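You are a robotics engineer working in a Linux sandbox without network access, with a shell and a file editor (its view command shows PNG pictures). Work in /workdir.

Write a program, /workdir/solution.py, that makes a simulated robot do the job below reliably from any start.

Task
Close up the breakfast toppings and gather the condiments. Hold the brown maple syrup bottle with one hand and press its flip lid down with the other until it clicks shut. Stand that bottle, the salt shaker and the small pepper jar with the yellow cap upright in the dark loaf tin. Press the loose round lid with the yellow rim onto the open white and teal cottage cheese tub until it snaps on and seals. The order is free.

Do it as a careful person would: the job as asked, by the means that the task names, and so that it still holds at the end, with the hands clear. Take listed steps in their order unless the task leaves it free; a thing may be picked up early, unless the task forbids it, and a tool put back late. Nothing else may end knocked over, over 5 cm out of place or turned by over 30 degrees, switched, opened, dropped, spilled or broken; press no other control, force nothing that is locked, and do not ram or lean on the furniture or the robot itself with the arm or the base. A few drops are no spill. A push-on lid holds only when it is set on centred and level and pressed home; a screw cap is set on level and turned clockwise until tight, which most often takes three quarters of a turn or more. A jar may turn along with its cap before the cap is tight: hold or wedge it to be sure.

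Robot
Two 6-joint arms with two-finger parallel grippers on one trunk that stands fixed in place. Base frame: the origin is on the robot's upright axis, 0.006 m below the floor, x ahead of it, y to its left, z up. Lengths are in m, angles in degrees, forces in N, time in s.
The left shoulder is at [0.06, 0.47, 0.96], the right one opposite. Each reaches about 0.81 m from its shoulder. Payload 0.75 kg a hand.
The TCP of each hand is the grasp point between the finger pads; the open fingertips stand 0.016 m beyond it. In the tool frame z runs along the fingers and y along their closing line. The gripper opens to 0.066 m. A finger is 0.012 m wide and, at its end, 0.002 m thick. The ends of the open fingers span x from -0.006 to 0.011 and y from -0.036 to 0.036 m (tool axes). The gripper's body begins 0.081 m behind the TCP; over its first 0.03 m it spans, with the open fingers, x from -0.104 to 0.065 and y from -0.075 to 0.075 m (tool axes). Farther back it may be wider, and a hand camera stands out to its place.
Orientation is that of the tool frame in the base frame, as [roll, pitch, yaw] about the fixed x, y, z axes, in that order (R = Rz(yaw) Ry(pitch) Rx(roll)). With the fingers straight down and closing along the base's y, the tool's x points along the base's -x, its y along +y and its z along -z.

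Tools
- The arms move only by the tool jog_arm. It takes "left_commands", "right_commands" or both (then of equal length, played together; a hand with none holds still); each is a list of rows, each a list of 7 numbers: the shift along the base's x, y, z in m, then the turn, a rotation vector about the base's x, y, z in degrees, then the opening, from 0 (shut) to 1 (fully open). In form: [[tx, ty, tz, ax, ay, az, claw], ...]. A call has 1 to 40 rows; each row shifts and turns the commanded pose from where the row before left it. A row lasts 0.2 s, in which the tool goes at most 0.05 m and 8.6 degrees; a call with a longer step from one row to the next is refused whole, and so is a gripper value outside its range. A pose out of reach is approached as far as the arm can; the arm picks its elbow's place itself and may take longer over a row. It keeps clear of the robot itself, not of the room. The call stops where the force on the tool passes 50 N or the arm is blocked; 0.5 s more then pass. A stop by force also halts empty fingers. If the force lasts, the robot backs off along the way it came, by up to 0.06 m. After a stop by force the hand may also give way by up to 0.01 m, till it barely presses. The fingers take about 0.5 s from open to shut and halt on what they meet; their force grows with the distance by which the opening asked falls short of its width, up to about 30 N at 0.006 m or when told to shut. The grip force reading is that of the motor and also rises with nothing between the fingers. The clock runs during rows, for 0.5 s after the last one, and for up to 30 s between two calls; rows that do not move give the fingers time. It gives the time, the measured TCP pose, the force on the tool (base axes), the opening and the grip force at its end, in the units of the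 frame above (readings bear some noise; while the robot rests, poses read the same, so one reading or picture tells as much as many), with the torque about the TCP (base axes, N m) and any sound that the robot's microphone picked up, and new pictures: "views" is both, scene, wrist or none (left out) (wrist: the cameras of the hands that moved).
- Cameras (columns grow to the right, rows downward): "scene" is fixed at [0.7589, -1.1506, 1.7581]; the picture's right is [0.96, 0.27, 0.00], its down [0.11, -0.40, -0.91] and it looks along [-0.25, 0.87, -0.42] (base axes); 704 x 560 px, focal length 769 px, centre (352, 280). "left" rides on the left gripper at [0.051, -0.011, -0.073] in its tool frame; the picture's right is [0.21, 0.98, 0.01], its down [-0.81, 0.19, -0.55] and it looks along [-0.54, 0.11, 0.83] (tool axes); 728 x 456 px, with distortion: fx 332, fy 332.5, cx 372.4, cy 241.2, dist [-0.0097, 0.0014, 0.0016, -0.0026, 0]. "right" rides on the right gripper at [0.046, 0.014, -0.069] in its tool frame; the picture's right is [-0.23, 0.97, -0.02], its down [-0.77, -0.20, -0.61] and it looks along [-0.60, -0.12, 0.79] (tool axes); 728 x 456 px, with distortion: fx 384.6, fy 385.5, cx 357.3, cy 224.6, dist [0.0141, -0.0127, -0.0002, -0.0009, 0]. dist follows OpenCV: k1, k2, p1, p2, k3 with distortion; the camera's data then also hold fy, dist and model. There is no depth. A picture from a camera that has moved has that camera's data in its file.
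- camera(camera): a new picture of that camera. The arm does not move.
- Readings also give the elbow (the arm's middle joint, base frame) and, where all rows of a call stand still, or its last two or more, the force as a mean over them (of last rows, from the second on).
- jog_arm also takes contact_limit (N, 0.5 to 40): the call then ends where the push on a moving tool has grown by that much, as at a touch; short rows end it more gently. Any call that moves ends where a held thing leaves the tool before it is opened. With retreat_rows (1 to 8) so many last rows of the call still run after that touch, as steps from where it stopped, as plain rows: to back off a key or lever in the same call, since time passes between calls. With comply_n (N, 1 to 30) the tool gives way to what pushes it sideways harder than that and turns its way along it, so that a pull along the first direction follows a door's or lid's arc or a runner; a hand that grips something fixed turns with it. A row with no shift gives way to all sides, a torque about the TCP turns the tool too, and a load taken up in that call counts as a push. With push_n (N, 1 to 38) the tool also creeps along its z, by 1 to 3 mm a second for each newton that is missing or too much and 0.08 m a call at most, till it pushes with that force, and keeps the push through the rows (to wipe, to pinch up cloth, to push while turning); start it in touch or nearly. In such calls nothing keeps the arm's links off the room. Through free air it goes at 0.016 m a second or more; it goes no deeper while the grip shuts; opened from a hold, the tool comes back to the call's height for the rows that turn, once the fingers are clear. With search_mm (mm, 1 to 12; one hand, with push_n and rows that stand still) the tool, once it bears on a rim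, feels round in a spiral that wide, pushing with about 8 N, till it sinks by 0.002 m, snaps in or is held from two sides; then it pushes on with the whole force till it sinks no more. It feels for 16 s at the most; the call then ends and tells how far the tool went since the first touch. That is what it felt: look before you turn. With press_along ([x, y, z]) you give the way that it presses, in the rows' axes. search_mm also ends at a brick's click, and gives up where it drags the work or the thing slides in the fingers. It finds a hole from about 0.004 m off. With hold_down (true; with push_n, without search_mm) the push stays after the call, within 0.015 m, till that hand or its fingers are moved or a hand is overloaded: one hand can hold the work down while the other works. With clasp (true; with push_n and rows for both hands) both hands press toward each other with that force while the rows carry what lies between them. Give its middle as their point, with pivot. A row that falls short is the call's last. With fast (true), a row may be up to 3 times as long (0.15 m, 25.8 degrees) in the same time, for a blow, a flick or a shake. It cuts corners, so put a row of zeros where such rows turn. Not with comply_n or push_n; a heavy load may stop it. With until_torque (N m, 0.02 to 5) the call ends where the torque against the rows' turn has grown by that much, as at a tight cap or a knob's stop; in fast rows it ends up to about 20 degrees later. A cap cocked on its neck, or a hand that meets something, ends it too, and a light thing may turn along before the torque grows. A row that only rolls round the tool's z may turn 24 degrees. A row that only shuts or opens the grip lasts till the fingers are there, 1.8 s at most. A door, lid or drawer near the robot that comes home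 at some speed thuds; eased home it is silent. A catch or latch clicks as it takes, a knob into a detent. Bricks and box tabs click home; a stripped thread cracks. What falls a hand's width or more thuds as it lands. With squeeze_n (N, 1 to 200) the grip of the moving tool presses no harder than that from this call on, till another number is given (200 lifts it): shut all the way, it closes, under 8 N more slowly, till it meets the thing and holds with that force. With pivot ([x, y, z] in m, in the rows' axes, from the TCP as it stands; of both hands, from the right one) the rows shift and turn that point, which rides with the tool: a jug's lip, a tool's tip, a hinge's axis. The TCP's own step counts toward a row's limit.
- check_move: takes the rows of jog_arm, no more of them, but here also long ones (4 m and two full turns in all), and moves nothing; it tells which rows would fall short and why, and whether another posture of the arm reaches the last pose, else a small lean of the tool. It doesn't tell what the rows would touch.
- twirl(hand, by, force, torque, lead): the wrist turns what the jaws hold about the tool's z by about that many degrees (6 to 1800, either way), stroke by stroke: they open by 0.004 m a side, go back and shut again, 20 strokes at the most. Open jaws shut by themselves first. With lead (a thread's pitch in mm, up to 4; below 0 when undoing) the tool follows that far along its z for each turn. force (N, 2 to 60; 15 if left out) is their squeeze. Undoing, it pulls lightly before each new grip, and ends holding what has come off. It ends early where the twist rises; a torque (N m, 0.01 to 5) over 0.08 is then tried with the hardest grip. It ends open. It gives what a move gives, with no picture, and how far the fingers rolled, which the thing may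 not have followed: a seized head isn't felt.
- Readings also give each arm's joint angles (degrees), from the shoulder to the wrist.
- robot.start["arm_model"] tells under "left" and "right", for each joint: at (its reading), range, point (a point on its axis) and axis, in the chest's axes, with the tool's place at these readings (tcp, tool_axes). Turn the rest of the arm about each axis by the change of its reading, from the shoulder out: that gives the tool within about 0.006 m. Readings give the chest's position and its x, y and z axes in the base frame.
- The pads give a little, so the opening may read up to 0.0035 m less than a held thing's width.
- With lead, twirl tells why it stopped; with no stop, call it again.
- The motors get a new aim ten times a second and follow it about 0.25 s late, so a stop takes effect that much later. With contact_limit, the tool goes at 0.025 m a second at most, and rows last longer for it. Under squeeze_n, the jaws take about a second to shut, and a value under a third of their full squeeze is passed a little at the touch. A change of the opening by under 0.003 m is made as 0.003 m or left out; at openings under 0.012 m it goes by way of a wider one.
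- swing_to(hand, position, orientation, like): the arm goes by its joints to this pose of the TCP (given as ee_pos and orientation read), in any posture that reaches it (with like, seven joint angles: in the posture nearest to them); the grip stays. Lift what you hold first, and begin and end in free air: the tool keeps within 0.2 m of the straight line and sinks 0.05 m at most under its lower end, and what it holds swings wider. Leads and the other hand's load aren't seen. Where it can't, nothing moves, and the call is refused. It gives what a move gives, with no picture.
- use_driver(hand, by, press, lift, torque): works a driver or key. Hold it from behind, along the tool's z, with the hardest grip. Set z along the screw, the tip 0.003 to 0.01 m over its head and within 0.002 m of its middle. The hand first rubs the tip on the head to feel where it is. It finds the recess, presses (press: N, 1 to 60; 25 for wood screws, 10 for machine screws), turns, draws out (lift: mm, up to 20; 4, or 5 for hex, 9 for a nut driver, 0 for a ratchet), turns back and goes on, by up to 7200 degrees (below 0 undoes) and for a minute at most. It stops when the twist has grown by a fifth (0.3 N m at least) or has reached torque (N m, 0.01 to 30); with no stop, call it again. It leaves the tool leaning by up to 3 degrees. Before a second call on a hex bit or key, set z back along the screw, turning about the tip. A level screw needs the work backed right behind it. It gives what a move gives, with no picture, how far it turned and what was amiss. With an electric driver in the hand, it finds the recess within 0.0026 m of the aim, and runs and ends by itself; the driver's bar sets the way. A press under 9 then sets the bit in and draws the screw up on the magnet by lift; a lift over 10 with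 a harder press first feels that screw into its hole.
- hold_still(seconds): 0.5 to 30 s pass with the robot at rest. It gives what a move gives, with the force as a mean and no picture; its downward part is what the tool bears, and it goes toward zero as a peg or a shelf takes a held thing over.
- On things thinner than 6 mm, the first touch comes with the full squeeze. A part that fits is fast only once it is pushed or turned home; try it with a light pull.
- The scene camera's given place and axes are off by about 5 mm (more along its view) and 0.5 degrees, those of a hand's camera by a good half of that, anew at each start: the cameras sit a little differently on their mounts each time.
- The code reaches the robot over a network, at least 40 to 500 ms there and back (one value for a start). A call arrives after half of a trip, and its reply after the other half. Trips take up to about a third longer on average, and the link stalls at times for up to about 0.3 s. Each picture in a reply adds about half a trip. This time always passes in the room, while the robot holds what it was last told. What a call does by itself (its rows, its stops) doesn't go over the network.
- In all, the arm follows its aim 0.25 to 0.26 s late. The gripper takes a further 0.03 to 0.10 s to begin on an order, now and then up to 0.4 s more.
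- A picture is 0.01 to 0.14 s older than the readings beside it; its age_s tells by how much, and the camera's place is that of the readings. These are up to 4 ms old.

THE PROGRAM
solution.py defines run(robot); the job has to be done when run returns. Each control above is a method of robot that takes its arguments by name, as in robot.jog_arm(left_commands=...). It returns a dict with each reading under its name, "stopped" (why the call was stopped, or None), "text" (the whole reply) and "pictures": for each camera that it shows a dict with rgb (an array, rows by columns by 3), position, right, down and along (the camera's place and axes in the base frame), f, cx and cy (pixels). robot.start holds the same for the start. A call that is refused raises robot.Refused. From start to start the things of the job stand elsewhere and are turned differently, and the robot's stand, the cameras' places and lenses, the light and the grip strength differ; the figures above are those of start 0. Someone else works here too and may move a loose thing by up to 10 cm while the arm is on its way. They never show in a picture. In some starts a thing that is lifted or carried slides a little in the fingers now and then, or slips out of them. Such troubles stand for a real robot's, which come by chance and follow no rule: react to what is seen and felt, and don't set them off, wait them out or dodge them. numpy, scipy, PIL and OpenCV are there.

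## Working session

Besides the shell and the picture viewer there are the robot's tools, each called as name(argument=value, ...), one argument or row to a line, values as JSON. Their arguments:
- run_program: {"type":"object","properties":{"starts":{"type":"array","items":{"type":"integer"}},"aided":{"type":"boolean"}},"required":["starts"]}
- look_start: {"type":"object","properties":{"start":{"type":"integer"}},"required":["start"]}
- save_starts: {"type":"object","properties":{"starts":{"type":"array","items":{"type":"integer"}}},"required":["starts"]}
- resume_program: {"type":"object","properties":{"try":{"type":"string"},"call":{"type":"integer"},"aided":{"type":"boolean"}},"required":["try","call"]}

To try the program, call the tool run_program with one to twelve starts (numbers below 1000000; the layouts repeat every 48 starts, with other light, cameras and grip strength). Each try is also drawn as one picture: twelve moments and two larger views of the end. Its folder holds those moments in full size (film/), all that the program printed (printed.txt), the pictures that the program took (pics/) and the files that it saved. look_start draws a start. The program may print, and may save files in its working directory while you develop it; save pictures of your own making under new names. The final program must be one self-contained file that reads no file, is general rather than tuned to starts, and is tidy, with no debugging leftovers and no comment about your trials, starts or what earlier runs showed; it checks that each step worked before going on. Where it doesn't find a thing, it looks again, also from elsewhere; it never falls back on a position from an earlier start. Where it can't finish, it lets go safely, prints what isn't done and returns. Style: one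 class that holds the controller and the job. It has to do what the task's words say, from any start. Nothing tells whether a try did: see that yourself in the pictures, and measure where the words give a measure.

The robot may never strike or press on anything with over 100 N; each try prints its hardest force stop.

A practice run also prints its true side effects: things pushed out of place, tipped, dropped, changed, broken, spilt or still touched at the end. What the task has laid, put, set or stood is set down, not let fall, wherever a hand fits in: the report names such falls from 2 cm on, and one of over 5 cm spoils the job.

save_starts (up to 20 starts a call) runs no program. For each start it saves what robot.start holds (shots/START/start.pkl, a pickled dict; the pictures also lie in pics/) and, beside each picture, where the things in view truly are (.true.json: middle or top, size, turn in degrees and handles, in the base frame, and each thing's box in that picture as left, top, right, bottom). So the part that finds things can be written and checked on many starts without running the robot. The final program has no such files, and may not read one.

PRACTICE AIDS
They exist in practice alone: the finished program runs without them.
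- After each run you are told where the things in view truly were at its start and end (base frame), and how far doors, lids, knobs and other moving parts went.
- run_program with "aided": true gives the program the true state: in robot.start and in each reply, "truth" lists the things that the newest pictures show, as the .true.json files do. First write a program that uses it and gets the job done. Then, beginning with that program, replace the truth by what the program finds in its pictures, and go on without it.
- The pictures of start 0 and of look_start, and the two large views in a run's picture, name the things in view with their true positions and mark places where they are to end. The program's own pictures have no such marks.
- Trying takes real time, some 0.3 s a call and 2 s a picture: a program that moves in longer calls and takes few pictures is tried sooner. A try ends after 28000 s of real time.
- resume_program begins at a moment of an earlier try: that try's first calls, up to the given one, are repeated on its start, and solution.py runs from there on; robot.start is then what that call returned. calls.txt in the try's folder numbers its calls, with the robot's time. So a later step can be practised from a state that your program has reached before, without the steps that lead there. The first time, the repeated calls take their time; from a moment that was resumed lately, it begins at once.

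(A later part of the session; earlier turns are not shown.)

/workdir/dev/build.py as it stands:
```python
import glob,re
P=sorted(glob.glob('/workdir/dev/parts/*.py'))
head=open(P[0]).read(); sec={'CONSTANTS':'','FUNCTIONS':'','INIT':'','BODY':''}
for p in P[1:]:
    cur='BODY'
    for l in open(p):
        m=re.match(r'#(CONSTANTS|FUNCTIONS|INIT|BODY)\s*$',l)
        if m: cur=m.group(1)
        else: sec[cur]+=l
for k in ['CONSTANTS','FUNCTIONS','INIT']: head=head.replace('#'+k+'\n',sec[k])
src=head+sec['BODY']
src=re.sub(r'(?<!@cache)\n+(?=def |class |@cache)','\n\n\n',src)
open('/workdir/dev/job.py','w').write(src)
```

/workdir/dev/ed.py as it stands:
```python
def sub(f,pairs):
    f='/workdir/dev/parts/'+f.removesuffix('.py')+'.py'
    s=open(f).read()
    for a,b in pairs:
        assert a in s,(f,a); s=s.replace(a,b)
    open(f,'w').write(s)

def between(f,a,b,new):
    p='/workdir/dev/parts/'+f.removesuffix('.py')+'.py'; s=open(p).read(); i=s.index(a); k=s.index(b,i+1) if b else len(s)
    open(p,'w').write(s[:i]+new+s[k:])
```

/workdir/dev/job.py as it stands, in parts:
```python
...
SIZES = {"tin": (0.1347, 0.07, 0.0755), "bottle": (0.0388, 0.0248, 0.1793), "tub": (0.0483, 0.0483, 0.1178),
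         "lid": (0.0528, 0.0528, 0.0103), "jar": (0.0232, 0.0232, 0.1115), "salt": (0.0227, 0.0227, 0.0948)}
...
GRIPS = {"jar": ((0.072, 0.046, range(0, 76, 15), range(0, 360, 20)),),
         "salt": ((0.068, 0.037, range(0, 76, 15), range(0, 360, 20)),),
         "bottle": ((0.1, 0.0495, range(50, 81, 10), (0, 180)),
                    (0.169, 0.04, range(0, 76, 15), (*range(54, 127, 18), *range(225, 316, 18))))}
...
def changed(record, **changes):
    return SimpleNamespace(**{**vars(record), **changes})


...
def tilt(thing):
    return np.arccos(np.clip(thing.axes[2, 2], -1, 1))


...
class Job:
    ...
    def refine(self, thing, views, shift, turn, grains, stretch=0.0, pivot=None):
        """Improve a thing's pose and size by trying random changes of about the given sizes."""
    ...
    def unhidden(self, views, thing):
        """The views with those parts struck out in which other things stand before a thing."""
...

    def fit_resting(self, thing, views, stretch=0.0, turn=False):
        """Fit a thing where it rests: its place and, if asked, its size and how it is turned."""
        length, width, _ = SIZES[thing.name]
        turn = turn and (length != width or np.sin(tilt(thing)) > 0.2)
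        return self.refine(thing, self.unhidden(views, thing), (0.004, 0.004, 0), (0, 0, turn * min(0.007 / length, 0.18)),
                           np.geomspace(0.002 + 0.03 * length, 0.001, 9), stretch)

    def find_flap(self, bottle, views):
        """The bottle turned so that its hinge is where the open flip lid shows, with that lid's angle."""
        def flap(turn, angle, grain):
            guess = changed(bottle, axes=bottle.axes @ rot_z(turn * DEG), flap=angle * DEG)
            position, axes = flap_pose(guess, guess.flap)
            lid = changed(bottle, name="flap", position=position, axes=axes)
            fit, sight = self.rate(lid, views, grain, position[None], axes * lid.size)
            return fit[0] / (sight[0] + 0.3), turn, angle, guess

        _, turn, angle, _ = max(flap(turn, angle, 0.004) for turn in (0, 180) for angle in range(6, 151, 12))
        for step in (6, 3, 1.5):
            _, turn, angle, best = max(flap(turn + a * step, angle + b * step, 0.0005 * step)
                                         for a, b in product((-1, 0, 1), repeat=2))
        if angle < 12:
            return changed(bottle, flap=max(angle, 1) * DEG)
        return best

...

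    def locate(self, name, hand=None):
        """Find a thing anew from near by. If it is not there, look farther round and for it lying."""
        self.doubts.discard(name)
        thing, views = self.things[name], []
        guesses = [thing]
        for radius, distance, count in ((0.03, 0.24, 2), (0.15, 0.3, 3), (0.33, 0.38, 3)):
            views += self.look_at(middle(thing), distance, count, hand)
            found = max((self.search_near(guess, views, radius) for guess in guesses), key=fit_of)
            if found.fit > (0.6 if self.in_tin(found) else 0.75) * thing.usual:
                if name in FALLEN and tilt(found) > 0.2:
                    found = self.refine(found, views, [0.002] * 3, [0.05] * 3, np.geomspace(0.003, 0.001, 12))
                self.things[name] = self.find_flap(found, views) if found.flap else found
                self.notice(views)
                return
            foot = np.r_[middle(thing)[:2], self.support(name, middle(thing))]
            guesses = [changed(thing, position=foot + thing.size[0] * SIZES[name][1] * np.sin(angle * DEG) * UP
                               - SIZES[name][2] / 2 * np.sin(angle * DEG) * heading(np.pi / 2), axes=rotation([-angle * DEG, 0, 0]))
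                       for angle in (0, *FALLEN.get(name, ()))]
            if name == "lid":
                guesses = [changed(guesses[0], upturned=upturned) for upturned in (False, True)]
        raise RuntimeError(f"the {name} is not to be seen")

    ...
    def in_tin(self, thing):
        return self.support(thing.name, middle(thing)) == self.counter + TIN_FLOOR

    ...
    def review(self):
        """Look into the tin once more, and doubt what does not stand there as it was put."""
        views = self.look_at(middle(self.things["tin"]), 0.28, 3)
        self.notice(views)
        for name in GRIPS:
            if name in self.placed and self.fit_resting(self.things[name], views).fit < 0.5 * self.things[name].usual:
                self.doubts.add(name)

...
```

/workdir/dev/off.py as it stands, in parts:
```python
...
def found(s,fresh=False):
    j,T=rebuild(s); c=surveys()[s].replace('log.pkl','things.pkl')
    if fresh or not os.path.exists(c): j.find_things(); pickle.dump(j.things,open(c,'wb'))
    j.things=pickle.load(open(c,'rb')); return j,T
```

```bash
cd /workdir/dev; export OMP_NUM_THREADS=1 OPENBLAS_NUM_THREADS=1; python - <<'EOF'
from ed import *
between('40_things','    def fit_resting(self','    def find_flap','''    def fit_resting(self, thing, views, stretch=0.0, turn=False):
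        """Fit a thing where it rests: its place and, if asked, its size and how it is turned."""
        length, width, _ = SIZES[thing.name]
        turn = (turn and (length != width or np.sin(tilt(thing)) > 0.2)) * min(0.007 / length, 0.18)
        thing = self.refine(thing, self.unhidden(views, thing), (0.004, 0.004, 0), (0, 0, turn),
                            np.geomspace(0.002 + 0.03 * length, 0.001, 9), stretch)
        rivals = [other for name, other in self.things.items() if name != thing.name and {name, thing.name} <= {*GRIPS}]
        mistaken = any(np.linalg.norm(other.position - thing.position) < 0.025 for other in rivals)
        return changed(thing, fit=0.0) if mistaken else thing

''')
sub('50_plan',[('(0.6 if self.in_tin(found) else 0.75)','(0.5 if self.in_tin(found) and name == "salt" else 0.6 if self.in_tin(found) else 0.75)')])
sub('50_plan',[('''            if found.fit > (0.5 if self.in_tin(found) and name == "salt" else 0.6 if self.in_tin(found) else 0.75) * thing.usual:
''','''            if self.convincing(found):
'''),('''    def locate(self, name, hand=None):''','''    def convincing(self, thing):
        """Whether a fit is good enough to go by. In the dark tin things show less well, the glass shaker least."""
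        return thing.fit > thing.usual * (0.75 if not self.in_tin(thing) else 0.48 if thing.name == "salt" else 0.6)

    def locate(self, name, hand=None):''')])
sub('90_job',[('self.fit_resting(self.things[name], views).fit < 0.5 * self.things[name].usual','not self.convincing(self.fit_resting(self.things[name], views))')])
EOF
python build.py; python dry.py 2>&1 | cut -c1-170; cat ../solution.py
```

```text
0 sl4.1@48 jl1.2@-12 bl4.8S shut0.8 bl0.2@-71 pinch2.1 slide74 pinch0.0 13s
1 sl2.1@-69 jl1.6@0 bl3.4S shut0.8 bl0.2@58 pinch2.6 slide66 pinch0.2 19s
2 sl1.3@71 jl0.6@0 bl3.2S shut0.7 bl0.2@-59 pinch2.1 slide127 pinch0.0 15s
3 sl1.5@69 jl1.3@0 bl4.8S shut1.3 br0.4@-58 pinch2.4 slide41 pinch0.0 18s
4 sl2.6@70 jl0.9@0 shut1.0 bl0.2@-59 pinch2.9 slide89 pinch0.7 10s
5 sl2.4@-64 jl0.8@0 shut1.1 bl0.3@53 pinch5.6 slide66 pinch3.5 10s
6 sl2.0@-70 jl1.3@0 bl3.8S shut0.7 bl1.6@70 pinch2.5 slide105 pinch0.1 13s
7 sl1.1@-71 jl0.6@0 shut2.5 bl0.2@59 pinch2.4 slide92 pinch0.0 10s
8 sl3.4@-48 jl1.5@12 bl4.5S shut0.8 bl0.7@71 pinch3.5 slide81 pinch0.2 15s
9 sr1.1@70 jr0.7@0 br10.8P shut0.7 br0.2@-58 pinch3.2 slide171 pinch0.2 27s
10 sl1.6@69 jl1.2@0 bl3.0S shut0.8 bl0.4@-69 pinch2.3 slide54 pinch0.1 16s
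11 sr5.9@60 jr2.3@-12 br9.9P shut0.7 br1.4@-72 pinch4.4 slide222 pinch0.4 22s
12 sr1.8@42 jl1.1@-11 shut1.3 br0.1@-63 pinch21.9 slide40 pinch20.5 CLASPP pinch0.2 15s
13 sl0.6@-62 jl0.7@0 bl5.3S shut1.2 bl0.1@51 pinch106.7 CLASP 18s
14 sl1.1@-62 jl0.7@0 bl5.0S shut1.1 bl0.8@62 pinch39.4 CLASP 23s
15 sr1.4@72 jr0.6@0 br5.0S shut1.2 br0.2@-60 pinch2.2 slide62 pinch0.1 15s
16 sl1.7@-41 jl1.0@10 shut1.2 bl0.1@62 pinch7.2 slide80 pinch6.9 slide79 pinch4.8 13s
17 sl0.9@69 jl0.7@0 shut2.4 bl0.1@-69 pinch2.5 slide111 pinch0.1 10s
18 sl1.4@64 jl0.7@0 shut2.5 bl0.1@-64 pinch6.7 slide100 pinch4.7 11s
19 sl1.7@-65 jl1.2@0 shut1.1 bl0.1@54 pinch3.9 slide94 pinch1.3 11s
20 sl3.9@0 jl3.9@-64 bl4.7S shut0.9 bl1.8@53 pinch3.3 slide23 pinch0.6 19s
21 sl4.5@48 jl1.9@-12 br7.0S shut0.8 bl1.0@-72 pinch2.5 slide122 pinch0.3 20s
22 sl0.7@63 jl0.6@0 shut3.6 bl0.1@-52 pinch66.4 CLASP 13s
23 sr6.8S sl2.4@0 jl2.9@-63 br5.0S shut1.3 bl1.0@52 pinch7.6 slide120 pinch6.6 slide51 pinch4.3 31s
24 sl3.0@46 jl1.1@-12 bl3.2S shut0.8 bl0.2@-70 pinch2.2 slide111 pinch0.2 15s
26 sl2.3@62 jl1.1@0 bl5.5S shut1.0 bl0.4@-51 pinch12.0 CLASP 18s
27 sl0.7@-62 jl0.8@0 shut1.5 bl0.1@52 pinch22.3 slide40 pinch22.5 CLASP 12s
32 sl2.7@61 jl1.3@0 shut1.9 bl0.4@-51 pinch14.6 slide40 pinch11.8 CLASPP pinch0.1 14s
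37 sl0.8@-62 jl1.1@0 shut3.6 bl0.0@51 pinch14.9 CLASPP pinch0.2 14s
39 sl3.8@72 jl1.3@0 bl4.6S shut1.0 bl0.5@-60 pinch2.2 slide77 pinch0.1 17s
import sys
sys.path.insert(0,'/workdir/dev')
from exp import go_on as run
```

run_program(
  starts=[20,21,25,28,29,30,31,33,34,35,36,38],
  aided=true,
)

```text
start 20: the program ran to its end; ended at 571 s after 226 calls; force stops 0; side effects: none; picture: runs/062_start20/film.png
truly, at the start (base frame, m): maple flavor bottle middle [0.42, 0.119, 0.907], turned -68.0 degrees; maple flavor bottle flip lid middle [0.447, 0.13, 1.002], turned to 118.2 degrees (shut 0.0, open 150.0); loaf tin top [0.628, 0.074, 0.831], turned -166.0 degrees; spice jar middle [0.425, 0.232, 0.875], turned -166.0 degrees; salt shaker middle [0.382, -0.105, 0.868], turned -69.0 degrees; dairy tub middle [0.492, -0.176, 0.88], turned 73.0 degrees; lid middle [0.425, 0.232, 0.918], turned -166.0 degrees; lid middle [0.369, -0.225, 0.832], turned -153.0 degrees; loaf tin middle [0.628, 0.074, 0.861], turned -166.0 degrees
truly, at the end (base frame, m): maple flavor bottle middle [0.682, 0.087, 0.911], turned -107.0 degrees; maple flavor bottle flip lid middle [0.681, 0.087, 0.994], turned to -0.0 degrees (shut 0.0, open 150.0); spice jar middle [0.57, 0.06, 0.879], turned -52.0 degrees; salt shaker middle [0.63, 0.076, 0.872], turned -36.0 degrees; dairy tub middle [0.481, -0.173, 0.88], turned 73.0 degrees; flour ramekin middle [0.427, -0.519, 0.85], turned -62.0 degrees; rolling pin middle [0.504, 0.501, 0.856], turned -102.0 degrees
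truly, parts that move: maple flavor bottle flip lid turns from 0 (shut) to 150 (open) degrees: 118.2 at the start, -0 to 118.3 on the way, -0 at the end; island middle drawer slides from 0 (shut) to 381 (open) mm: 0 at the start, 0 to 0 on the way, 0 at the end; island right drawer slides from 0 (shut) to 381 (open) mm: 0 at the start, 0 to 0 on the way, 0 at the end
All done.

start 21: the program ran to its end; ended at 595 s after 235 calls; force stops 0; side effects: none; picture: runs/062_start21/film.png
truly, at the start (base frame, m): maple flavor bottle middle [0.554, 0.04, 1.011], turned 46.0 degrees; maple flavor bottle flip lid middle [0.528, 0.065, 1.115], turned to 128.7 degrees (shut 0.0, open 150.0); spice jar middle [0.369, 0.183, 0.975], turned -23.0 degrees; salt shaker middle [0.363, 0.051, 0.972], turned -35.0 degrees; dairy tub middle [0.619, -0.172, 0.98], turned 52.0 degrees; flour ramekin middle [0.493, -0.595, 0.946], turned -35.0 degrees; lid middle [0.369, 0.183, 1.023], turned -23.0 degrees; lid middle [0.481, -0.296, 0.926], turned -73.0 degrees; rolling pin middle [0.416, 0.768, 0.949], turned -123.0 degrees; pastry blender middle [0.529, -0.761, 0.936], turned -89.0 degrees
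truly, at the end (base frame, m): maple flavor bottle middle [0.638, 0.21, 1.015], turned 65.0 degrees; maple flavor bottle flip lid middle [0.639, 0.209, 1.109], turned to -0.0 degrees (shut 0.0, open 150.0); spice jar middle [0.696, 0.203, 0.979], turned 41.0 degrees; salt shaker middle [0.756, 0.207, 0.976], turned -50.0 degrees; dairy tub middle [0.619, -0.172, 0.98], turned 52.0 degrees; flour ramekin middle [0.493, -0.595, 0.946], turned -35.0 degrees; rolling pin middle [0.416, 0.768, 0.949], turned -123.0 degrees
truly, parts that move: maple flavor bottle flip lid turns from 0 (shut) to 150 (open) degrees: 128.7 at the start, -0 to 128.7 on the way, -0 at the end; island middle drawer slides from 0 (shut) to 430 (open) mm: 0 at the start, 0 to 0 on the way, 0 at the end; island right drawer slides from 0 (shut) to 430 (open) mm: 0 at the start, 0 to 0 on the way, 0 at the end
All done.

start 25: the program ran to its end; ended at 481 s after 183 calls; force stops 0; side effects: none; picture: runs/062_start25/film.png
truly, at the start (base frame, m): maple flavor bottle middle [0.35, 0.152, 0.908], turned 154.0 degrees; maple flavor bottle flip lid middle [0.338, 0.127, 1.005], turned to 108.1 degrees (shut 0.0, open 150.0); spice jar middle [0.323, 0.248, 0.876], turned 113.0 degrees; salt shaker middle [0.323, 0.048, 0.869], turned 123.0 degrees; dairy tub middle [0.496, -0.181, 0.881], turned 146.0 degrees; lid middle [0.323, 0.248, 0.919], turned 113.0 degrees; lid middle [0.368, -0.216, 0.833], turned -148.0 degrees; loaf tin middle [0.52, 0.008, 0.862], turned -88.0 degrees
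truly, at the end (base frame, m): maple flavor bottle middle [0.519, 0.072, 0.912], turned -169.0 degrees; maple flavor bottle flip lid middle [0.519, 0.072, 0.996], turned to -0.0 degrees (shut 0.0, open 150.0); spice jar middle [0.528, 0.014, 0.88], turned -173.0 degrees; salt shaker middle [0.523, -0.045, 0.873], turned 115.0 degrees; dairy tub middle [0.496, -0.181, 0.881], turned 146.0 degrees; flour ramekin middle [0.359, -0.517, 0.851], turned -93.0 degrees
truly, parts that move: maple flavor bottle flip lid turns from 0 (shut) to 150 (open) degrees: 108.1 at the start, -0 to 108.1 on the way, -0 at the end; island middle drawer slides from 0 (shut) to 382 (open) mm: 0 at the start, 0 to 0 on the way, 0 at the end
All done.

start 28: the program ran to its end; ended at 700 s after 268 calls; force stops 0; side effects: none; picture: runs/062_start28/film.png
truly, at the start (base frame, m): maple flavor bottle middle [0.324, 0.038, 1.002], turned -25.0 degrees; maple flavor bottle flip lid middle [0.335, 0.062, 1.11], turned to 100.0 degrees (shut 0.0, open 150.0); loaf tin top [0.55, 0.282, 0.919], turned -8.0 degrees; spice jar middle [0.308, 0.226, 0.967], turned -96.0 degrees; salt shaker middle [0.305, -0.09, 0.961], turned 23.0 degrees; dairy tub middle [0.623, -0.14, 0.972], turned 145.0 degrees; lid middle [0.308, 0.226, 1.014], turned -96.0 degrees; flour ramekin middle [0.464, -0.544, 0.939], turned -43.0 degrees; rolling pin middle [0.395, 0.722, 0.946], turned -95.0 degrees; lid middle [0.407, -0.23, 0.919], turned -139.0 degrees; loaf tin middle [0.55, 0.282, 0.951], turned -8.0 degrees; pastry blender middle [0.499, -0.8, 0.929], turned -101.0 degrees
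truly, at the end (base frame, m): maple flavor bottle middle [0.498, 0.29, 1.006], turned 52.0 degrees; maple flavor bottle flip lid middle [0.498, 0.29, 1.099], turned to -0.0 degrees (shut 0.0, open 150.0); spice jar middle [0.554, 0.281, 0.971], turned -2.0 degrees; salt shaker middle [0.621, 0.282, 0.965], turned 55.0 degrees; dairy tub middle [0.617, -0.139, 0.972], turned 145.0 degrees; flour ramekin middle [0.464, -0.544, 0.939], turned -43.0 degrees; lid middle [0.554, 0.281, 1.018], turned -2.0 degrees; rolling pin middle [0.395, 0.722, 0.946], turned -95.0 degrees; loaf tin middle [0.55, 0.282, 0.951], turned -8.0 degrees
truly, parts that move: maple flavor bottle flip lid turns from 0 (shut) to 150 (open) degrees: 100 at the start, 0 to 100 on the way, -0 at the end; island middle drawer slides from 0 (shut) to 421 (open) mm: 0 at the start, 0 to 0 on the way, 0 at the end; island right drawer slides from 0 (shut) to 421 (open) mm: 0 at the start, 0 to 0 on the way, 0 at the end; island left drawer slides from 0 (shut) to 421 (open) mm: 0 at the start, 0 to 0 on the way, 0 at the end
All done.

start 29: the program ran to its end; ended at 556 s after 210 calls; force stops 0; side effects: none; picture: runs/062_start29/film.png
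truly, at the start (base frame, m): maple flavor bottle middle [0.387, 0.122, 0.983], turned 96.0 degrees; maple flavor bottle flip lid middle [0.351, 0.118, 1.084], turned to 131.6 degrees (shut 0.0, open 150.0); spice jar middle [0.363, 0.029, 0.948], turned 120.0 degrees; salt shaker middle [0.377, 0.254, 0.944], turned 95.0 degrees; dairy tub middle [0.464, -0.083, 0.953], turned -92.0 degrees; flour ramekin middle [0.342, -0.533, 0.92], turned -141.0 degrees; lid middle [0.363, 0.029, 0.995], turned 120.0 degrees; pastry blender middle [0.411, -0.732, 0.909], turned -91.0 degrees; lid middle [0.406, -0.219, 0.901], turned -101.0 degrees; loaf tin middle [0.604, 0.188, 0.932], turned -110.0 degrees; teaspoon middle [0.621, -0.598, 0.904], turned 19.0 degrees; cereal bowl middle [0.636, -0.284, 0.931], turned -82.0 degrees; island right drawer middle [0.48, -0.531, 0.749], slid to 0.0 (shut 0.0, open 0.42)
truly, at the end (base frame, m): maple flavor bottle middle [0.622, 0.238, 0.987], turned 130.0 degrees; maple flavor bottle flip lid middle [0.622, 0.238, 1.079], turned to -0.0 degrees (shut 0.0, open 150.0); spice jar middle [0.605, 0.186, 0.952], turned 50.0 degrees; salt shaker middle [0.573, 0.125, 0.948], turned 165.0 degrees; dairy tub middle [0.465, -0.08, 0.953], turned -92.0 degrees; flour ramekin middle [0.342, -0.533, 0.92], turned -141.0 degrees; pastry blender middle [0.411, -0.732, 0.909], turned -91.0 degrees
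truly, parts that move: maple flavor bottle flip lid turns from 0 (shut) to 150 (open) degrees: 131.6 at the start, -0 to 131.7 on the way, -0 at the end; island right drawer slides from 0 (shut) to 420 (open) mm: 0 at the start, 0 to 0 on the way, 0 at the end; kitchen scale tare button slides from 0 (shut) to 2 (open) mm: -0 at the start, -0 to -0 on the way, -0 at the end; island middle drawer slides from 0 (shut) to 420 (open) mm: 0 at the start, 0 to 0 on the way, 0 at the end
All done.

start 30: the program ran to its end; ended at 614 s after 230 calls; force stops 0; side effects: none; picture: runs/062_start30/film.png
truly, at the start (base frame, m): maple flavor bottle middle [0.446, -0.489, 0.985], turned 42.0 degrees; maple flavor bottle flip lid middle [0.423, -0.464, 1.089], turned to 125.1 degrees (shut 0.0, open 150.0); spice jar middle [0.542, -0.477, 0.951], turned -55.0 degrees; salt shaker middle [0.36, -0.667, 0.943], turned 118.0 degrees; dairy tub middle [0.496, -0.776, 0.956], turned -17.0 degrees; lid middle [0.542, -0.477, 0.997], turned -55.0 degrees
truly, at the end (base frame, m): maple flavor bottle middle [0.683, -0.518, 0.99], turned 34.0 degrees; maple flavor bottle flip lid middle [0.683, -0.519, 1.082], turned to -0.0 degrees (shut 0.0, open 150.0); spice jar middle [0.69, -0.579, 0.955], turned 1.0 degrees; salt shaker middle [0.699, -0.644, 0.947], turned 74.0 degrees; dairy tub middle [0.496, -0.776, 0.956], turned -17.0 degrees; lid middle [0.496, -0.776, 1.012], turned -65.0 degrees
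truly, parts that move: maple flavor bottle flip lid turns from 0 (shut) to 150 (open) degrees: 125.1 at the start, -0 to 125.2 on the way, -0 at the end; island middle drawer slides from 0 (shut) to 420 (open) mm: 0 at the start, 0 to 0 on the way, 0 at the end; island right drawer slides from 0 (shut) to 420 (open) mm: 0 at the start, 0 to 0 on the way, 0 at the end
All done.

start 31: the program ran to its end; ended at 592 s after 237 calls; force stops 0; side effects: none; picture: runs/062_start31/film.png
truly, at the start (base frame, m): maple flavor bottle middle [0.321, 0.229, 0.903], turned -150.0 degrees; maple flavor bottle flip lid middle [0.339, 0.199, 0.992], turned to 140.9 degrees (shut 0.0, open 150.0); loaf tin top [0.548, 0.22, 0.827], turned -170.0 degrees; spice jar middle [0.318, 0.063, 0.871], turned -158.0 degrees; salt shaker middle [0.364, -0.026, 0.867], turned 18.0 degrees; dairy tub middle [0.509, -0.01, 0.875], turned -125.0 degrees; lid middle [0.318, 0.063, 0.913], turned -158.0 degrees; flour ramekin middle [0.449, -0.464, 0.845], turned -91.0 degrees; loaf tin middle [0.548, 0.22, 0.857], turned -170.0 degrees; pastry blender middle [0.497, -0.578, 0.837], turned -68.0 degrees
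truly, at the end (base frame, m): maple flavor bottle middle [0.496, 0.213, 0.906], turned -110.0 degrees; maple flavor bottle flip lid middle [0.496, 0.213, 0.99], turned to -0.0 degrees (shut 0.0, open 150.0); spice jar middle [0.552, 0.222, 0.875], turned 152.0 degrees; salt shaker middle [0.613, 0.23, 0.87], turned 68.0 degrees; dairy tub middle [0.505, -0.009, 0.875], turned -126.0 degrees; rolling pin middle [0.324, 0.648, 0.851], turned -52.0 degrees; flour ramekin middle [0.449, -0.464, 0.845], turned -91.0 degrees
truly, parts that move: maple flavor bottle flip lid turns from 0 (shut) to 150 (open) degrees: 140.9 at the start, -0 to 140.9 on the way, -0 at the end; island middle drawer slides from 0 (shut) to 382 (open) mm: 0 at the start, 0 to 0 on the way, 0 at the end; island right drawer slides from 0 (shut) to 382 (open) mm: 0 at the start, 0 to 0 on the way, 0 at the end
All done.

start 33: the program ran to its end; ended at 577 s after 235 calls; force stops 0; side effects: none; picture: runs/062_start33/film.png
truly, at the start (base frame, m): maple flavor bottle middle [0.335, 0.624, 0.995], turned -179.0 degrees; maple flavor bottle flip lid middle [0.336, 0.586, 1.095], turned to 139.8 degrees (shut 0.0, open 150.0); spice jar middle [0.464, 0.426, 0.96], turned 91.0 degrees; salt shaker middle [0.388, 0.842, 0.951], turned -125.0 degrees; dairy tub middle [0.649, 0.363, 0.965], turned -177.0 degrees; lid middle [0.464, 0.426, 1.008], turned 91.0 degrees; lid middle [0.344, 0.292, 0.913], turned -37.0 degrees; pastry blender middle [0.45, -0.271, 0.922], turned -88.0 degrees; kitchen scale tare button middle [0.612, -0.319, 0.928], slid to -0.0 (shut 0.0, open 0.002); flour ramekin middle [0.354, -0.111, 0.932], turned -76.0 degrees
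truly, at the end (base frame, m): maple flavor bottle middle [0.53, 0.585, 1.0], turned -29.0 degrees; maple flavor bottle flip lid middle [0.53, 0.584, 1.092], turned to -0.0 degrees (shut 0.0, open 150.0); loaf tin top [0.53, 0.644, 0.912], turned 93.0 degrees; spice jar middle [0.529, 0.644, 0.965], turned -172.0 degrees; salt shaker middle [0.537, 0.716, 0.955], turned -73.0 degrees; dairy tub middle [0.648, 0.363, 0.965], turned -176.0 degrees; lid middle [0.529, 0.644, 1.012], turned -172.0 degrees; pastry blender middle [0.45, -0.271, 0.922], turned -88.0 degrees; loaf tin middle [0.53, 0.644, 0.945], turned 93.0 degrees; lid middle [0.648, 0.363, 1.022], turned -6.0 degrees
truly, parts that move: maple flavor bottle flip lid turns from 0 (shut) to 150 (open) degrees: 139.8 at the start, -0 to 139.8 on the way, -0 at the end; kitchen scale tare button slides from 0 (shut) to 2 (open) mm: -0 at the start, -0 to -0 on the way, -0 at the end; island middle drawer slides from 0 (shut) to 423 (open) mm: 0 at the start, 0 to 0 on the way, 0 at the end; island left drawer slides from 0 (shut) to 423 (open) mm: -0 at the start, -0 to -0 on the way, -0 at the end; island right drawer slides from 0 (shut) to 423 (open) mm: 0 at the start, 0 to 0 on the way, 0 at the end
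All done.

start 34: the program ran to its end; ended at 519 s after 199 calls; force stops 0; side effects: none; picture: runs/062_start34/film.png
truly, at the start (base frame, m): maple flavor bottle middle [0.344, -0.014, 1.0], turned 84.0 degrees; maple flavor bottle flip lid middle [0.311, -0.01, 1.106], turned to 116.2 degrees (shut 0.0, open 150.0); spice jar middle [0.346, -0.192, 0.964], turned -74.0 degrees; salt shaker middle [0.457, 0.164, 0.958], turned -43.0 degrees; dairy tub middle [0.576, -0.314, 0.969], turned 169.0 degrees; flour ramekin middle [0.338, -0.604, 0.935], turned -129.0 degrees; lid middle [0.366, -0.321, 0.916], turned -117.0 degrees; rolling pin middle [0.492, 0.582, 0.942], turned -97.0 degrees; lid middle [0.346, -0.192, 1.012], turned -74.0 degrees; cereal bowl middle [0.641, -0.5, 0.945], turned -63.0 degrees; teaspoon middle [0.529, -0.707, 0.919], turned -9.0 degrees
truly, at the end (base frame, m): maple flavor bottle middle [0.572, 0.001, 1.004], turned 110.0 degrees; maple flavor bottle flip lid middle [0.573, 0.001, 1.097], turned to -0.0 degrees (shut 0.0, open 150.0); spice jar middle [0.619, -0.054, 0.968], turned -23.0 degrees; salt shaker middle [0.525, 0.051, 0.962], turned 8.0 degrees; dairy tub middle [0.576, -0.313, 0.969], turned 170.0 degrees; flour ramekin middle [0.338, -0.604, 0.935], turned -129.0 degrees; rolling pin middle [0.492, 0.582, 0.942], turned -97.0 degrees; lid middle [0.576, -0.313, 1.026], turned -144.0 degrees
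truly, parts that move: maple flavor bottle flip lid turns from 0 (shut) to 150 (open) degrees: 116.2 at the start, -0 to 116.2 on the way, -0 at the end; kitchen scale tare button slides from 0 (shut) to 2 (open) mm: -0 at the start, -0 to -0 on the way, -0 at the end; island middle drawer slides from 0 (shut) to 426 (open) mm: 0 at the start, 0 to 0 on the way, 0 at the end; island right drawer slides from 0 (shut) to 426 (open) mm: 0 at the start, 0 to 0 on the way, 0 at the end
All done.

start 35: the program ran to its end; ended at 595 s after 211 calls; force stops 0; side effects: none; picture: runs/062_start35/film.png
truly, at the start (base frame, m): maple flavor bottle middle [0.405, -0.082, 0.893], turned 157.0 degrees; maple flavor bottle flip lid middle [0.392, -0.114, 0.98], turned to 144.2 degrees (shut 0.0, open 150.0); loaf tin top [0.566, 0.016, 0.819], turned 141.0 degrees; spice jar middle [0.388, -0.008, 0.862], turned -11.0 degrees; salt shaker middle [0.398, 0.138, 0.854], turned 121.0 degrees; dairy tub middle [0.533, -0.172, 0.866], turned 106.0 degrees; lid middle [0.388, -0.008, 0.904], turned -11.0 degrees; lid middle [0.422, -0.215, 0.819], turned -49.0 degrees; loaf tin middle [0.566, 0.016, 0.848], turned 141.0 degrees
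truly, at the end (base frame, m): maple flavor bottle middle [0.557, 0.021, 0.897], turned -158.0 degrees; maple flavor bottle flip lid middle [0.556, 0.021, 0.979], turned to -0.0 degrees (shut 0.0, open 150.0); spice jar middle [0.521, 0.055, 0.866], turned 47.0 degrees; salt shaker middle [0.6, -0.013, 0.858], turned -162.0 degrees; dairy tub middle [0.533, -0.172, 0.866], turned 106.0 degrees; flour ramekin middle [0.416, -0.523, 0.836], turned -139.0 degrees
truly, parts that move: maple flavor bottle flip lid turns from 0 (shut) to 150 (open) degrees: 144.2 at the start, -0 to 144.3 on the way, -0 at the end; island middle drawer slides from 0 (shut) to 376 (open) mm: 0 at the start, 0 to 0 on the way, 0 at the end; island right drawer slides from 0 (shut) to 376 (open) mm: 0 at the start, 0 to 0 on the way, 0 at the end
All done.

start 36: the program ran to its end; ended at 699 s after 276 calls; force stops 0; side effects: none; picture: runs/062_start36/film.png
truly, at the start (base frame, m): maple flavor bottle middle [0.446, -0.495, 1.02], turned -148.0 degrees; maple flavor bottle flip lid middle [0.466, -0.528, 1.12], turned to 143.3 degrees (shut 0.0, open 150.0); spice jar middle [0.503, -0.376, 0.985], turned 69.0 degrees; salt shaker middle [0.298, -0.669, 0.976], turned 13.0 degrees; dairy tub middle [0.335, -0.827, 0.99], turned -28.0 degrees; lid middle [0.503, -0.376, 1.033], turned 69.0 degrees; loaf tin middle [0.615, -0.591, 0.969], turned 39.0 degrees; lid middle [0.183, -0.793, 0.936], turned -135.0 degrees
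truly, at the end (base frame, m): maple flavor bottle middle [0.571, -0.629, 1.025], turned -90.0 degrees; maple flavor bottle flip lid middle [0.571, -0.629, 1.119], turned to -0.0 degrees (shut 0.0, open 150.0); spice jar middle [0.614, -0.588, 0.989], turned 105.0 degrees; salt shaker middle [0.676, -0.554, 0.98], turned 72.0 degrees; dairy tub middle [0.335, -0.827, 0.99], turned -28.0 degrees; lid middle [0.335, -0.827, 1.047], turned -94.0 degrees; lid middle [0.614, -0.588, 1.037], turned 105.0 degrees
truly, parts that move: maple flavor bottle flip lid turns from 0 (shut) to 150 (open) degrees: 143.3 at the start, -0 to 143.4 on the way, -0 at the end; island middle drawer slides from 0 (shut) to 429 (open) mm: 0 at the start, 0 to 0 on the way, 0 at the end; island right drawer slides from 0 (shut) to 429 (open) mm: 0 at the start, 0 to 0 on the way, 0 at the end
Trouble: the fingers missed the lid
All done.

start 38: the program ran to its end; ended at 507 s after 203 calls; force stops 0; side effects: none; picture: runs/062_start38/film.png
truly, at the start (base frame, m): maple flavor bottle middle [0.311, 0.31, 0.905], turned 102.0 degrees; maple flavor bottle flip lid middle [0.278, 0.303, 0.996], turned to 137.3 degrees (shut 0.0, open 150.0); loaf tin top [0.568, 0.201, 0.829], turned -124.0 degrees; spice jar middle [0.311, 0.105, 0.873], turned 76.0 degrees; salt shaker middle [0.356, -0.092, 0.87], turned 59.0 degrees; dairy tub middle [0.505, -0.114, 0.878], turned 47.0 degrees; lid middle [0.311, 0.105, 0.916], turned 76.0 degrees; lid middle [0.363, -0.245, 0.83], turned -120.0 degrees; loaf tin middle [0.568, 0.201, 0.859], turned -124.0 degrees
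truly, at the end (base frame, m): maple flavor bottle middle [0.539, 0.158, 0.909], turned -69.0 degrees; maple flavor bottle flip lid middle [0.539, 0.158, 0.993], turned to -0.0 degrees (shut 0.0, open 150.0); loaf tin top [0.568, 0.201, 0.829], turned -124.0 degrees; spice jar middle [0.572, 0.201, 0.877], turned 72.0 degrees; salt shaker middle [0.606, 0.256, 0.874], turned 98.0 degrees; dairy tub middle [0.505, -0.114, 0.878], turned 47.0 degrees; flour ramekin middle [0.386, -0.494, 0.848], turned -131.0 degrees; rolling pin middle [0.34, 0.66, 0.853], turned -68.0 degrees
truly, parts that move: maple flavor bottle flip lid turns from 0 (shut) to 150 (open) degrees: 137.3 at the start, -0 to 137.4 on the way, -0 at the end; island middle drawer slides from 0 (shut) to 383 (open) mm: 0 at the start, 0 to 0 on the way, 0 at the end; island right drawer slides from 0 (shut) to 383 (open) mm: 0 at the start, 0 to 0 on the way, 0 at the end
All done.
```

```bash
cd /workdir/dev; cat > chk.py <<'EOF'
"summary of runs: snap, last true lid vs tub, steps"
import sys,glob,re
for d in sorted(glob.glob('/workdir/runs/'+sys.argv[1]),key=lambda p:int(p.split('start')[-1])):
    T=open(d+'/dev.txt').read(); lid=re.findall(r'TRUE tublid (\[.*?\]).*tilt (\S+)',T)
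    steps=re.findall(r'^STEP (\w+)',T,re.M)
    ab={'carry':'c','shut_bottle':'B','lay_lid':'l','seal_tub':'s','locate':'L','stand_up':'U','review':'r'}
    print(d.split('/')[-1],'snap',T.count('heard: snap'),'thud',T.count('thud'),'slid',T.count('SLID'),lid[-1:] ,''.join(ab.get(s,'') for s in steps),[round(float(x),1) for x in re.findall(r'INSPECT lid.*?tilt(\S+)',T)],[t[:50] for t in re.findall(r'TROUBLE \w+\(.(.*)',T)],re.findall(r'NOTICED (\w+)',T))
EOF
python chk.py '062*'; grep -n "lay_lid" ../runs/062_start36/dev.txt | head -3; awk '/STEP lay_lid/{f=1} f' ../runs/062_start36/dev.txt | grep -v "^STATE" | cut -c1-170 | head -70
```

```text
062_start20 snap 1 thud 0 slid 2 [('[0.481, -0.173, 0.931]', '0')] ccBBcllsssr [5.0, 0.6, 0.3] [] []
062_start21 snap 1 thud 0 slid 0 [('[0.619, -0.172, 1.039]', '0')] ccBBcllsssr [3.9, 0.3, 0.3] [] []
062_start25 snap 1 thud 0 slid 1 [('[0.496, -0.181, 0.933]', '0')] ccBcllssr [0.2, 0.4] [] []
062_start28 snap 1 thud 0 slid 3 [('[0.617, -0.139, 1.03]', '0')] ccBBcllssssssr [6.2, 6.1, 5.9, 6.8, 0.3, 0.3] [] []
062_start29 snap 1 thud 0 slid 0 [('[0.465, -0.08, 1.009]', '0')] ccBcllsssr [5.8, 0.4, 0.3] [] []
062_start30 snap 1 thud 0 slid 0 [('[0.496, -0.776, 1.013]', '0')] ccBBcllssr [0.4, 0.2] [] []
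062_start31 snap 1 thud 0 slid 0 [('[0.503, -0.011, 0.928]', '0')] ccBBcllsssr [6.6, 0.3, 0.4] [] []
062_start33 snap 1 thud 0 slid 0 [('[0.649, 0.363, 1.023]', '0')] ccBBcllsssr [5.0, 0.0, 0.2] [] []
062_start34 snap 1 thud 0 slid 2 [('[0.575, -0.313, 1.028]', '0')] ccBcllsssr [4.2, 0.1, 0.0] [] []
062_start35 snap 1 thud 0 slid 1 [('[0.532, -0.172, 0.918]', '0')] ccBcllsssr [5.8, 0.6, 0.7] [] []
062_start36 snap 1 thud 0 slid 1 [('[0.335, -0.827, 1.049]', '0')] ccBBcllLllsssr [6.1, 0.1, 0.2] ["the fingers missed the lid')"] []
062_start38 snap 1 thud 0 slid 2 [('[0.505, -0.114, 0.929]', '0')] ccBBcllssr [0.5, 0.5] [] []
227:STEP lay_lid []
235:  #163 456.3 lay_lid/slide_lid/push r14 [0.1701, -0.7705, 0.9462] F[4.8, -12.7, 2.7] w0.0592 0.0  
237:  #164 457.7 lay_lid/slide_lid/push r4 [0.1661, -0.7664, 0.9463] F[6.1, -13.0, 7.7] w0.0592 0.1  
STEP lay_lid []
PINCHPLAN 2.7 right [ 0.1336 -0.7438  0.9307] [-44.6  45.   90. ]
  #158 446.2 slide_lid/hover/go r27 [0.2216, -0.8238, 1.0159] F[-4.1, 10.5, -1.8] w0.0661 0.1  
  #159 447.0 confirm/confirm/take_pictures r1 [0.2216, -0.8239, 1.0159] F[-5.1, 10.5, -2.7] w0.0661 0.0  
CONFIRM lid [ 0.1862 -0.7958  0.9307] yaw0 tilt0.0 fit0.61/0.56 s11.2 shift [ 0.1 -0.2  0. ]
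  #160 450.0 touch_down/take_steps/line r9 [0.2251, -0.8251, 0.9669] F[-1.1, -1.5, 6.9] w0.0592 0.1  
  #161 451.1 touch_down/take_steps/line r3 [0.2249, -0.8235, 0.9461] F[0.4, 0.5, 8.3] w0.0592 0.0  
  #162 452.9 slide_lid/touch_down/push r6 [0.225, -0.8235, 0.946] F[0.5, -1.0, 6.7] w0.0592 0.1  
  #163 456.3 lay_lid/slide_lid/push r14 [0.1701, -0.7705, 0.9462] F[4.8, -12.7, 2.7] w0.0592 0.0  
      TRUE tublid [0.132, -0.743, 0.936] by [-51.  50.   0.] tilt 0 yaw -135.0 
  #164 457.7 lay_lid/slide_lid/push r4 [0.1661, -0.7664, 0.9463] F[6.1, -13.0, 7.7] w0.0592 0.1  
      TRUE tublid [0.128, -0.739, 0.936] by [-4.  4.  0.] tilt 0 yaw -135.0 
  #165 459.7 lay_lid/slide_lid/set_fingers r3 [0.1667, -0.7664, 0.9463] F[0.8, 2.1, -0.9] w0.0661 0.1  
  #166 461.1 lay_lid/slide_lid/line r4 [0.174, -0.7761, 0.988] F[0.5, -1.6, -8.5] w0.0661 0.1  
  #167 464.6 locate/look_at/go r14 [0.1976, -0.7257, 1.0668] F[-5.7, 7.1, -7.8] w0.0661 0.1  
  #168 465.4 locate/look_at/take_pictures r1 [0.1976, -0.7257, 1.0668] F[-5.3, 5.9, -7.7] w0.0661 0.0  
  #169 469.1 locate/look_at/go r15 [0.0897, -0.7787, 1.0726] F[0.7, 5.8, -2.1] w0.0661 0.1  
  #170 470.1 locate/look_at/take_pictures r1 [0.0897, -0.7787, 1.0726] F[1.2, 5.1, -1.9] w0.0661 0.0  
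LOCATED lid [ 0.131  -0.7411  0.9307] yaw0 tilt0.0 fit0.77/0.56 s2.9 shift [-2.6  2.8  0. ]
STEP lay_lid []
PINCHPLAN 0.3 right [ 0.131  -0.7411  0.9307] [-44.6  45.   90. ]
  #171 476.3 pinch_lid/hover/go r23 [0.0803, -0.6774, 0.9886] F[0.4, 2.2, 7.2] w0.0661 0.0  
  #172 477.1 confirm/confirm/take_pictures r1 [0.0803, -0.6774, 0.9886] F[-0.4, 3.2, 7.0] w0.0661 0.1  
CONFIRM lid [ 0.1313 -0.7418  0.9307] yaw0 tilt0.0 fit0.77/0.56 s2.9 shift [ 0.3 -0.7  0. ]
  #173 479.4 pinch_lid/take_steps/line r6 [0.0929, -0.6939, 0.9665] F[-2.9, 2.8, 6.1] w0.0441 0.0  
  #174 480.6 take_steps/line/settle r3 [0.0943, -0.6942, 0.9669] F[-3.0, 0.8, 5.8] w0.0441 0.1  
  #175 482.4 pinch_lid/take_steps/line r6 [0.1089, -0.7086, 0.9464] F[-5.4, -2.2, 4.7] w0.0441 0.0  
  #176 483.7 pinch_lid/take_steps/line r1 [0.11, -0.7096, 0.9433] F[-1.2, 0.5, 7.0] w0.0301 0.5  
      TRUE tublid [0.131, -0.742, 0.936] by [ 3. -3.  0.] tilt 0 yaw -135.0 
  #177 485.1 pinch_lid/take_steps/line r2 [0.1071, -0.7083, 0.9587] F[0.7, 2.1, -1.1] w0.0227 0.0 stopped in row 2 (right hand): the held thing left the tool; the command
      TRUE tublid [0.14, -0.751, 0.936] by [ 9. -9.  0.] tilt 0 yaw -133.0 
  #178 486.1 pinch_lid/take_steps/line r2 [0.1091, -0.7099, 0.972] F[0.5, -2.7, -9.6] w0.0178 0.0  
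  #179 487.3 pinch_lid/take_steps/line r3 [0.1145, -0.714, 0.9871] F[-0.5, -2.2, -8.5] w0.0136 0.0  
  #180 488.5 pinch_lid/take_steps/line r3 [0.1199, -0.7198, 1.0009] F[0.9, -0.7, -9.2] w0.0095 0.1  
  #181 489.5 pinch_lid/take_steps/line r2 [0.1259, -0.7229, 1.0036] F[-0.7, 10.3, -3.3] w0.0095 0.0  
  #182 490.9 lay_lid/pinch_lid/set_fingers r3 [0.1262, -0.7238, 1.0046] F[2.4, 5.7, -2.3] w0.0 23.0  
TROUBLE RuntimeError('the fingers missed the lid')
STEP let_go ['left']
  #183 491.6 attempt/let_go/relax l1 [0.2749, 0.4632, 1.237] F[-1.4, 1.5, -1.6] w0.0 26.3  
STEP let_go ['right']
  #184 492.4 attempt/let_go/relax r1 [0.1265, -0.724, 1.0046] F[-2.0, -1.3, -5.5] w0.0 23.0  
STEP locate ['lid']
  #185 495.3 locate/look_at/go r11 [0.1095, -0.6543, 1.0627] F[-0.6, -3.4, -7.8] w0.0658 0.0  
  #186 496.1 locate/look_at/take_pictures r1 [0.1095, -0.6543, 1.0627] F[-0.5, -2.5, -7.1] w0.0658 0.1  
  #187 499.6 locate/look_at/go r14 [0.1952, -0.7333, 1.0744] F[-6.0, 8.5, -8.5] w0.0658 0.0  
  #188 500.4 locate/look_at/take_pictures r1 [0.1952, -0.7333, 1.0744] F[-5.8, 8.1, -7.9] w0.0658 0.0  
LOCATED lid [ 0.1431 -0.7533  0.9307] yaw0 tilt0.0 fit0.77/0.56 s3.0 shift [ 11.8 -11.5   0. ]
STEP lay_lid []
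PINCHPLAN 2.4 right [ 0.1125 -0.7652  0.9307] [-44.6  45.   90. ]
  #189 503.1 slide_lid/hover/go r6 [0.195, -0.7233, 1.0177] F[5.1, -11.7, 4.1] w0.0658 0.1  
  #190 503.9 confirm/confirm/take_pictures r1 [0.195, -0.7233, 1.0177] F[5.0, -11.3, 4.2] w0.0658 0.0  
CONFIRM lid [ 0.1432 -0.7535  0.9307] yaw0 tilt0.0 fit0.77/0.56 s3.0 shift [ 0.1 -0.2  0. ]
  #191 506.9 touch_down/take_steps/line r9 [0.1976, -0.7233, 0.9658] F[1.3, -0.2, 7.1] w0.0588 0.0  
  #192 508.0 touch_down/take_steps/line r3 [0.1966, -0.7249, 0.9501] F[1.1, -0.1, 6.8] w0.0588 0.1  
  #193 509.8 slide_lid/touch_down/push r6 [0.1963, -0.725, 0.9489] F[1.1, 0.1, 6.5] w0.0588 0.1  
  #194 512.0 lay_lid/slide_lid/push r8 [0.16, -0.7391, 0.9479] F[5.0, -9.4, 1.9] w0.0588 0.1  
      TRUE tublid [0.112, -0.761, 0.936] by [-28. -10.   0.] tilt 0 yaw -135.0 
  #195 513.4 lay_lid/slide_lid/push r4 [0.1591, -0.7398, 0.9474] F[4.7, -10.4, 5.2] w0.0588 0.1  
  #196 515.6 lay_lid/slide_lid/set_fingers r3 [0.1594, -0.74, 0.9477] F[-1.2, 4.0, -0.8] w0.0658 0.0  
  #197 517.0 lay_lid/slide_lid/line r4 [0.1741, -0.7343, 0.9937] F[-0.7, -1.7, -7.5] w0.0658 0.2  
  #198 519.2 locate/look_at/go r8 [0.1667, -0.7253, 1.0739] F[0.0, -2.8, -5.3] w0.0658 0.1  
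  #199 520.0 locate/look_at/take_pictures r1 [0.1667, -0.7253, 1.0739] F[-0.7, -2.5, -6.5] w0.0658 0.0  
  #200 524.8 locate/look_at/go r20 [0.0595, -0.7623, 1.0766] F[-4.0, -9.2, 4.0] w0.0658 0.0  
  #201 525.6 locate/look_at/take_pictures r1 [0.0595, -0.7623, 1.0767] F[-2.8, -9.9, 3.8] w0.0658 0.0  
LOCATED lid [ 0.1144 -0.7642  0.9307] yaw0 tilt0.0 fit0.78/0.56 s2.9 shift [1.9 1.  0. ]
STEP lay_lid []
PINCHPLAN 0.2 right [ 0.1144 -0.7642  0.9307] [-44.6  45.   90. ]
  #202 531.6 pinch_lid/hover/go r22 [0.0623, -0.7011, 0.9883] F[-0.1, 0.2, 6.5] w0.0658 0.0  
  #203 532.4 confirm/confirm/take_pictures r1 [0.0623, -0.7011, 0.9882] F[0.2, 0.5, 7.4] w0.0658 0.1  
CONFIRM lid [ 0.1144 -0.7648  0.9307] yaw0 tilt0.0 fit0.78/0.56 s2.9 shift [ 0.  -0.6  0. ]
```

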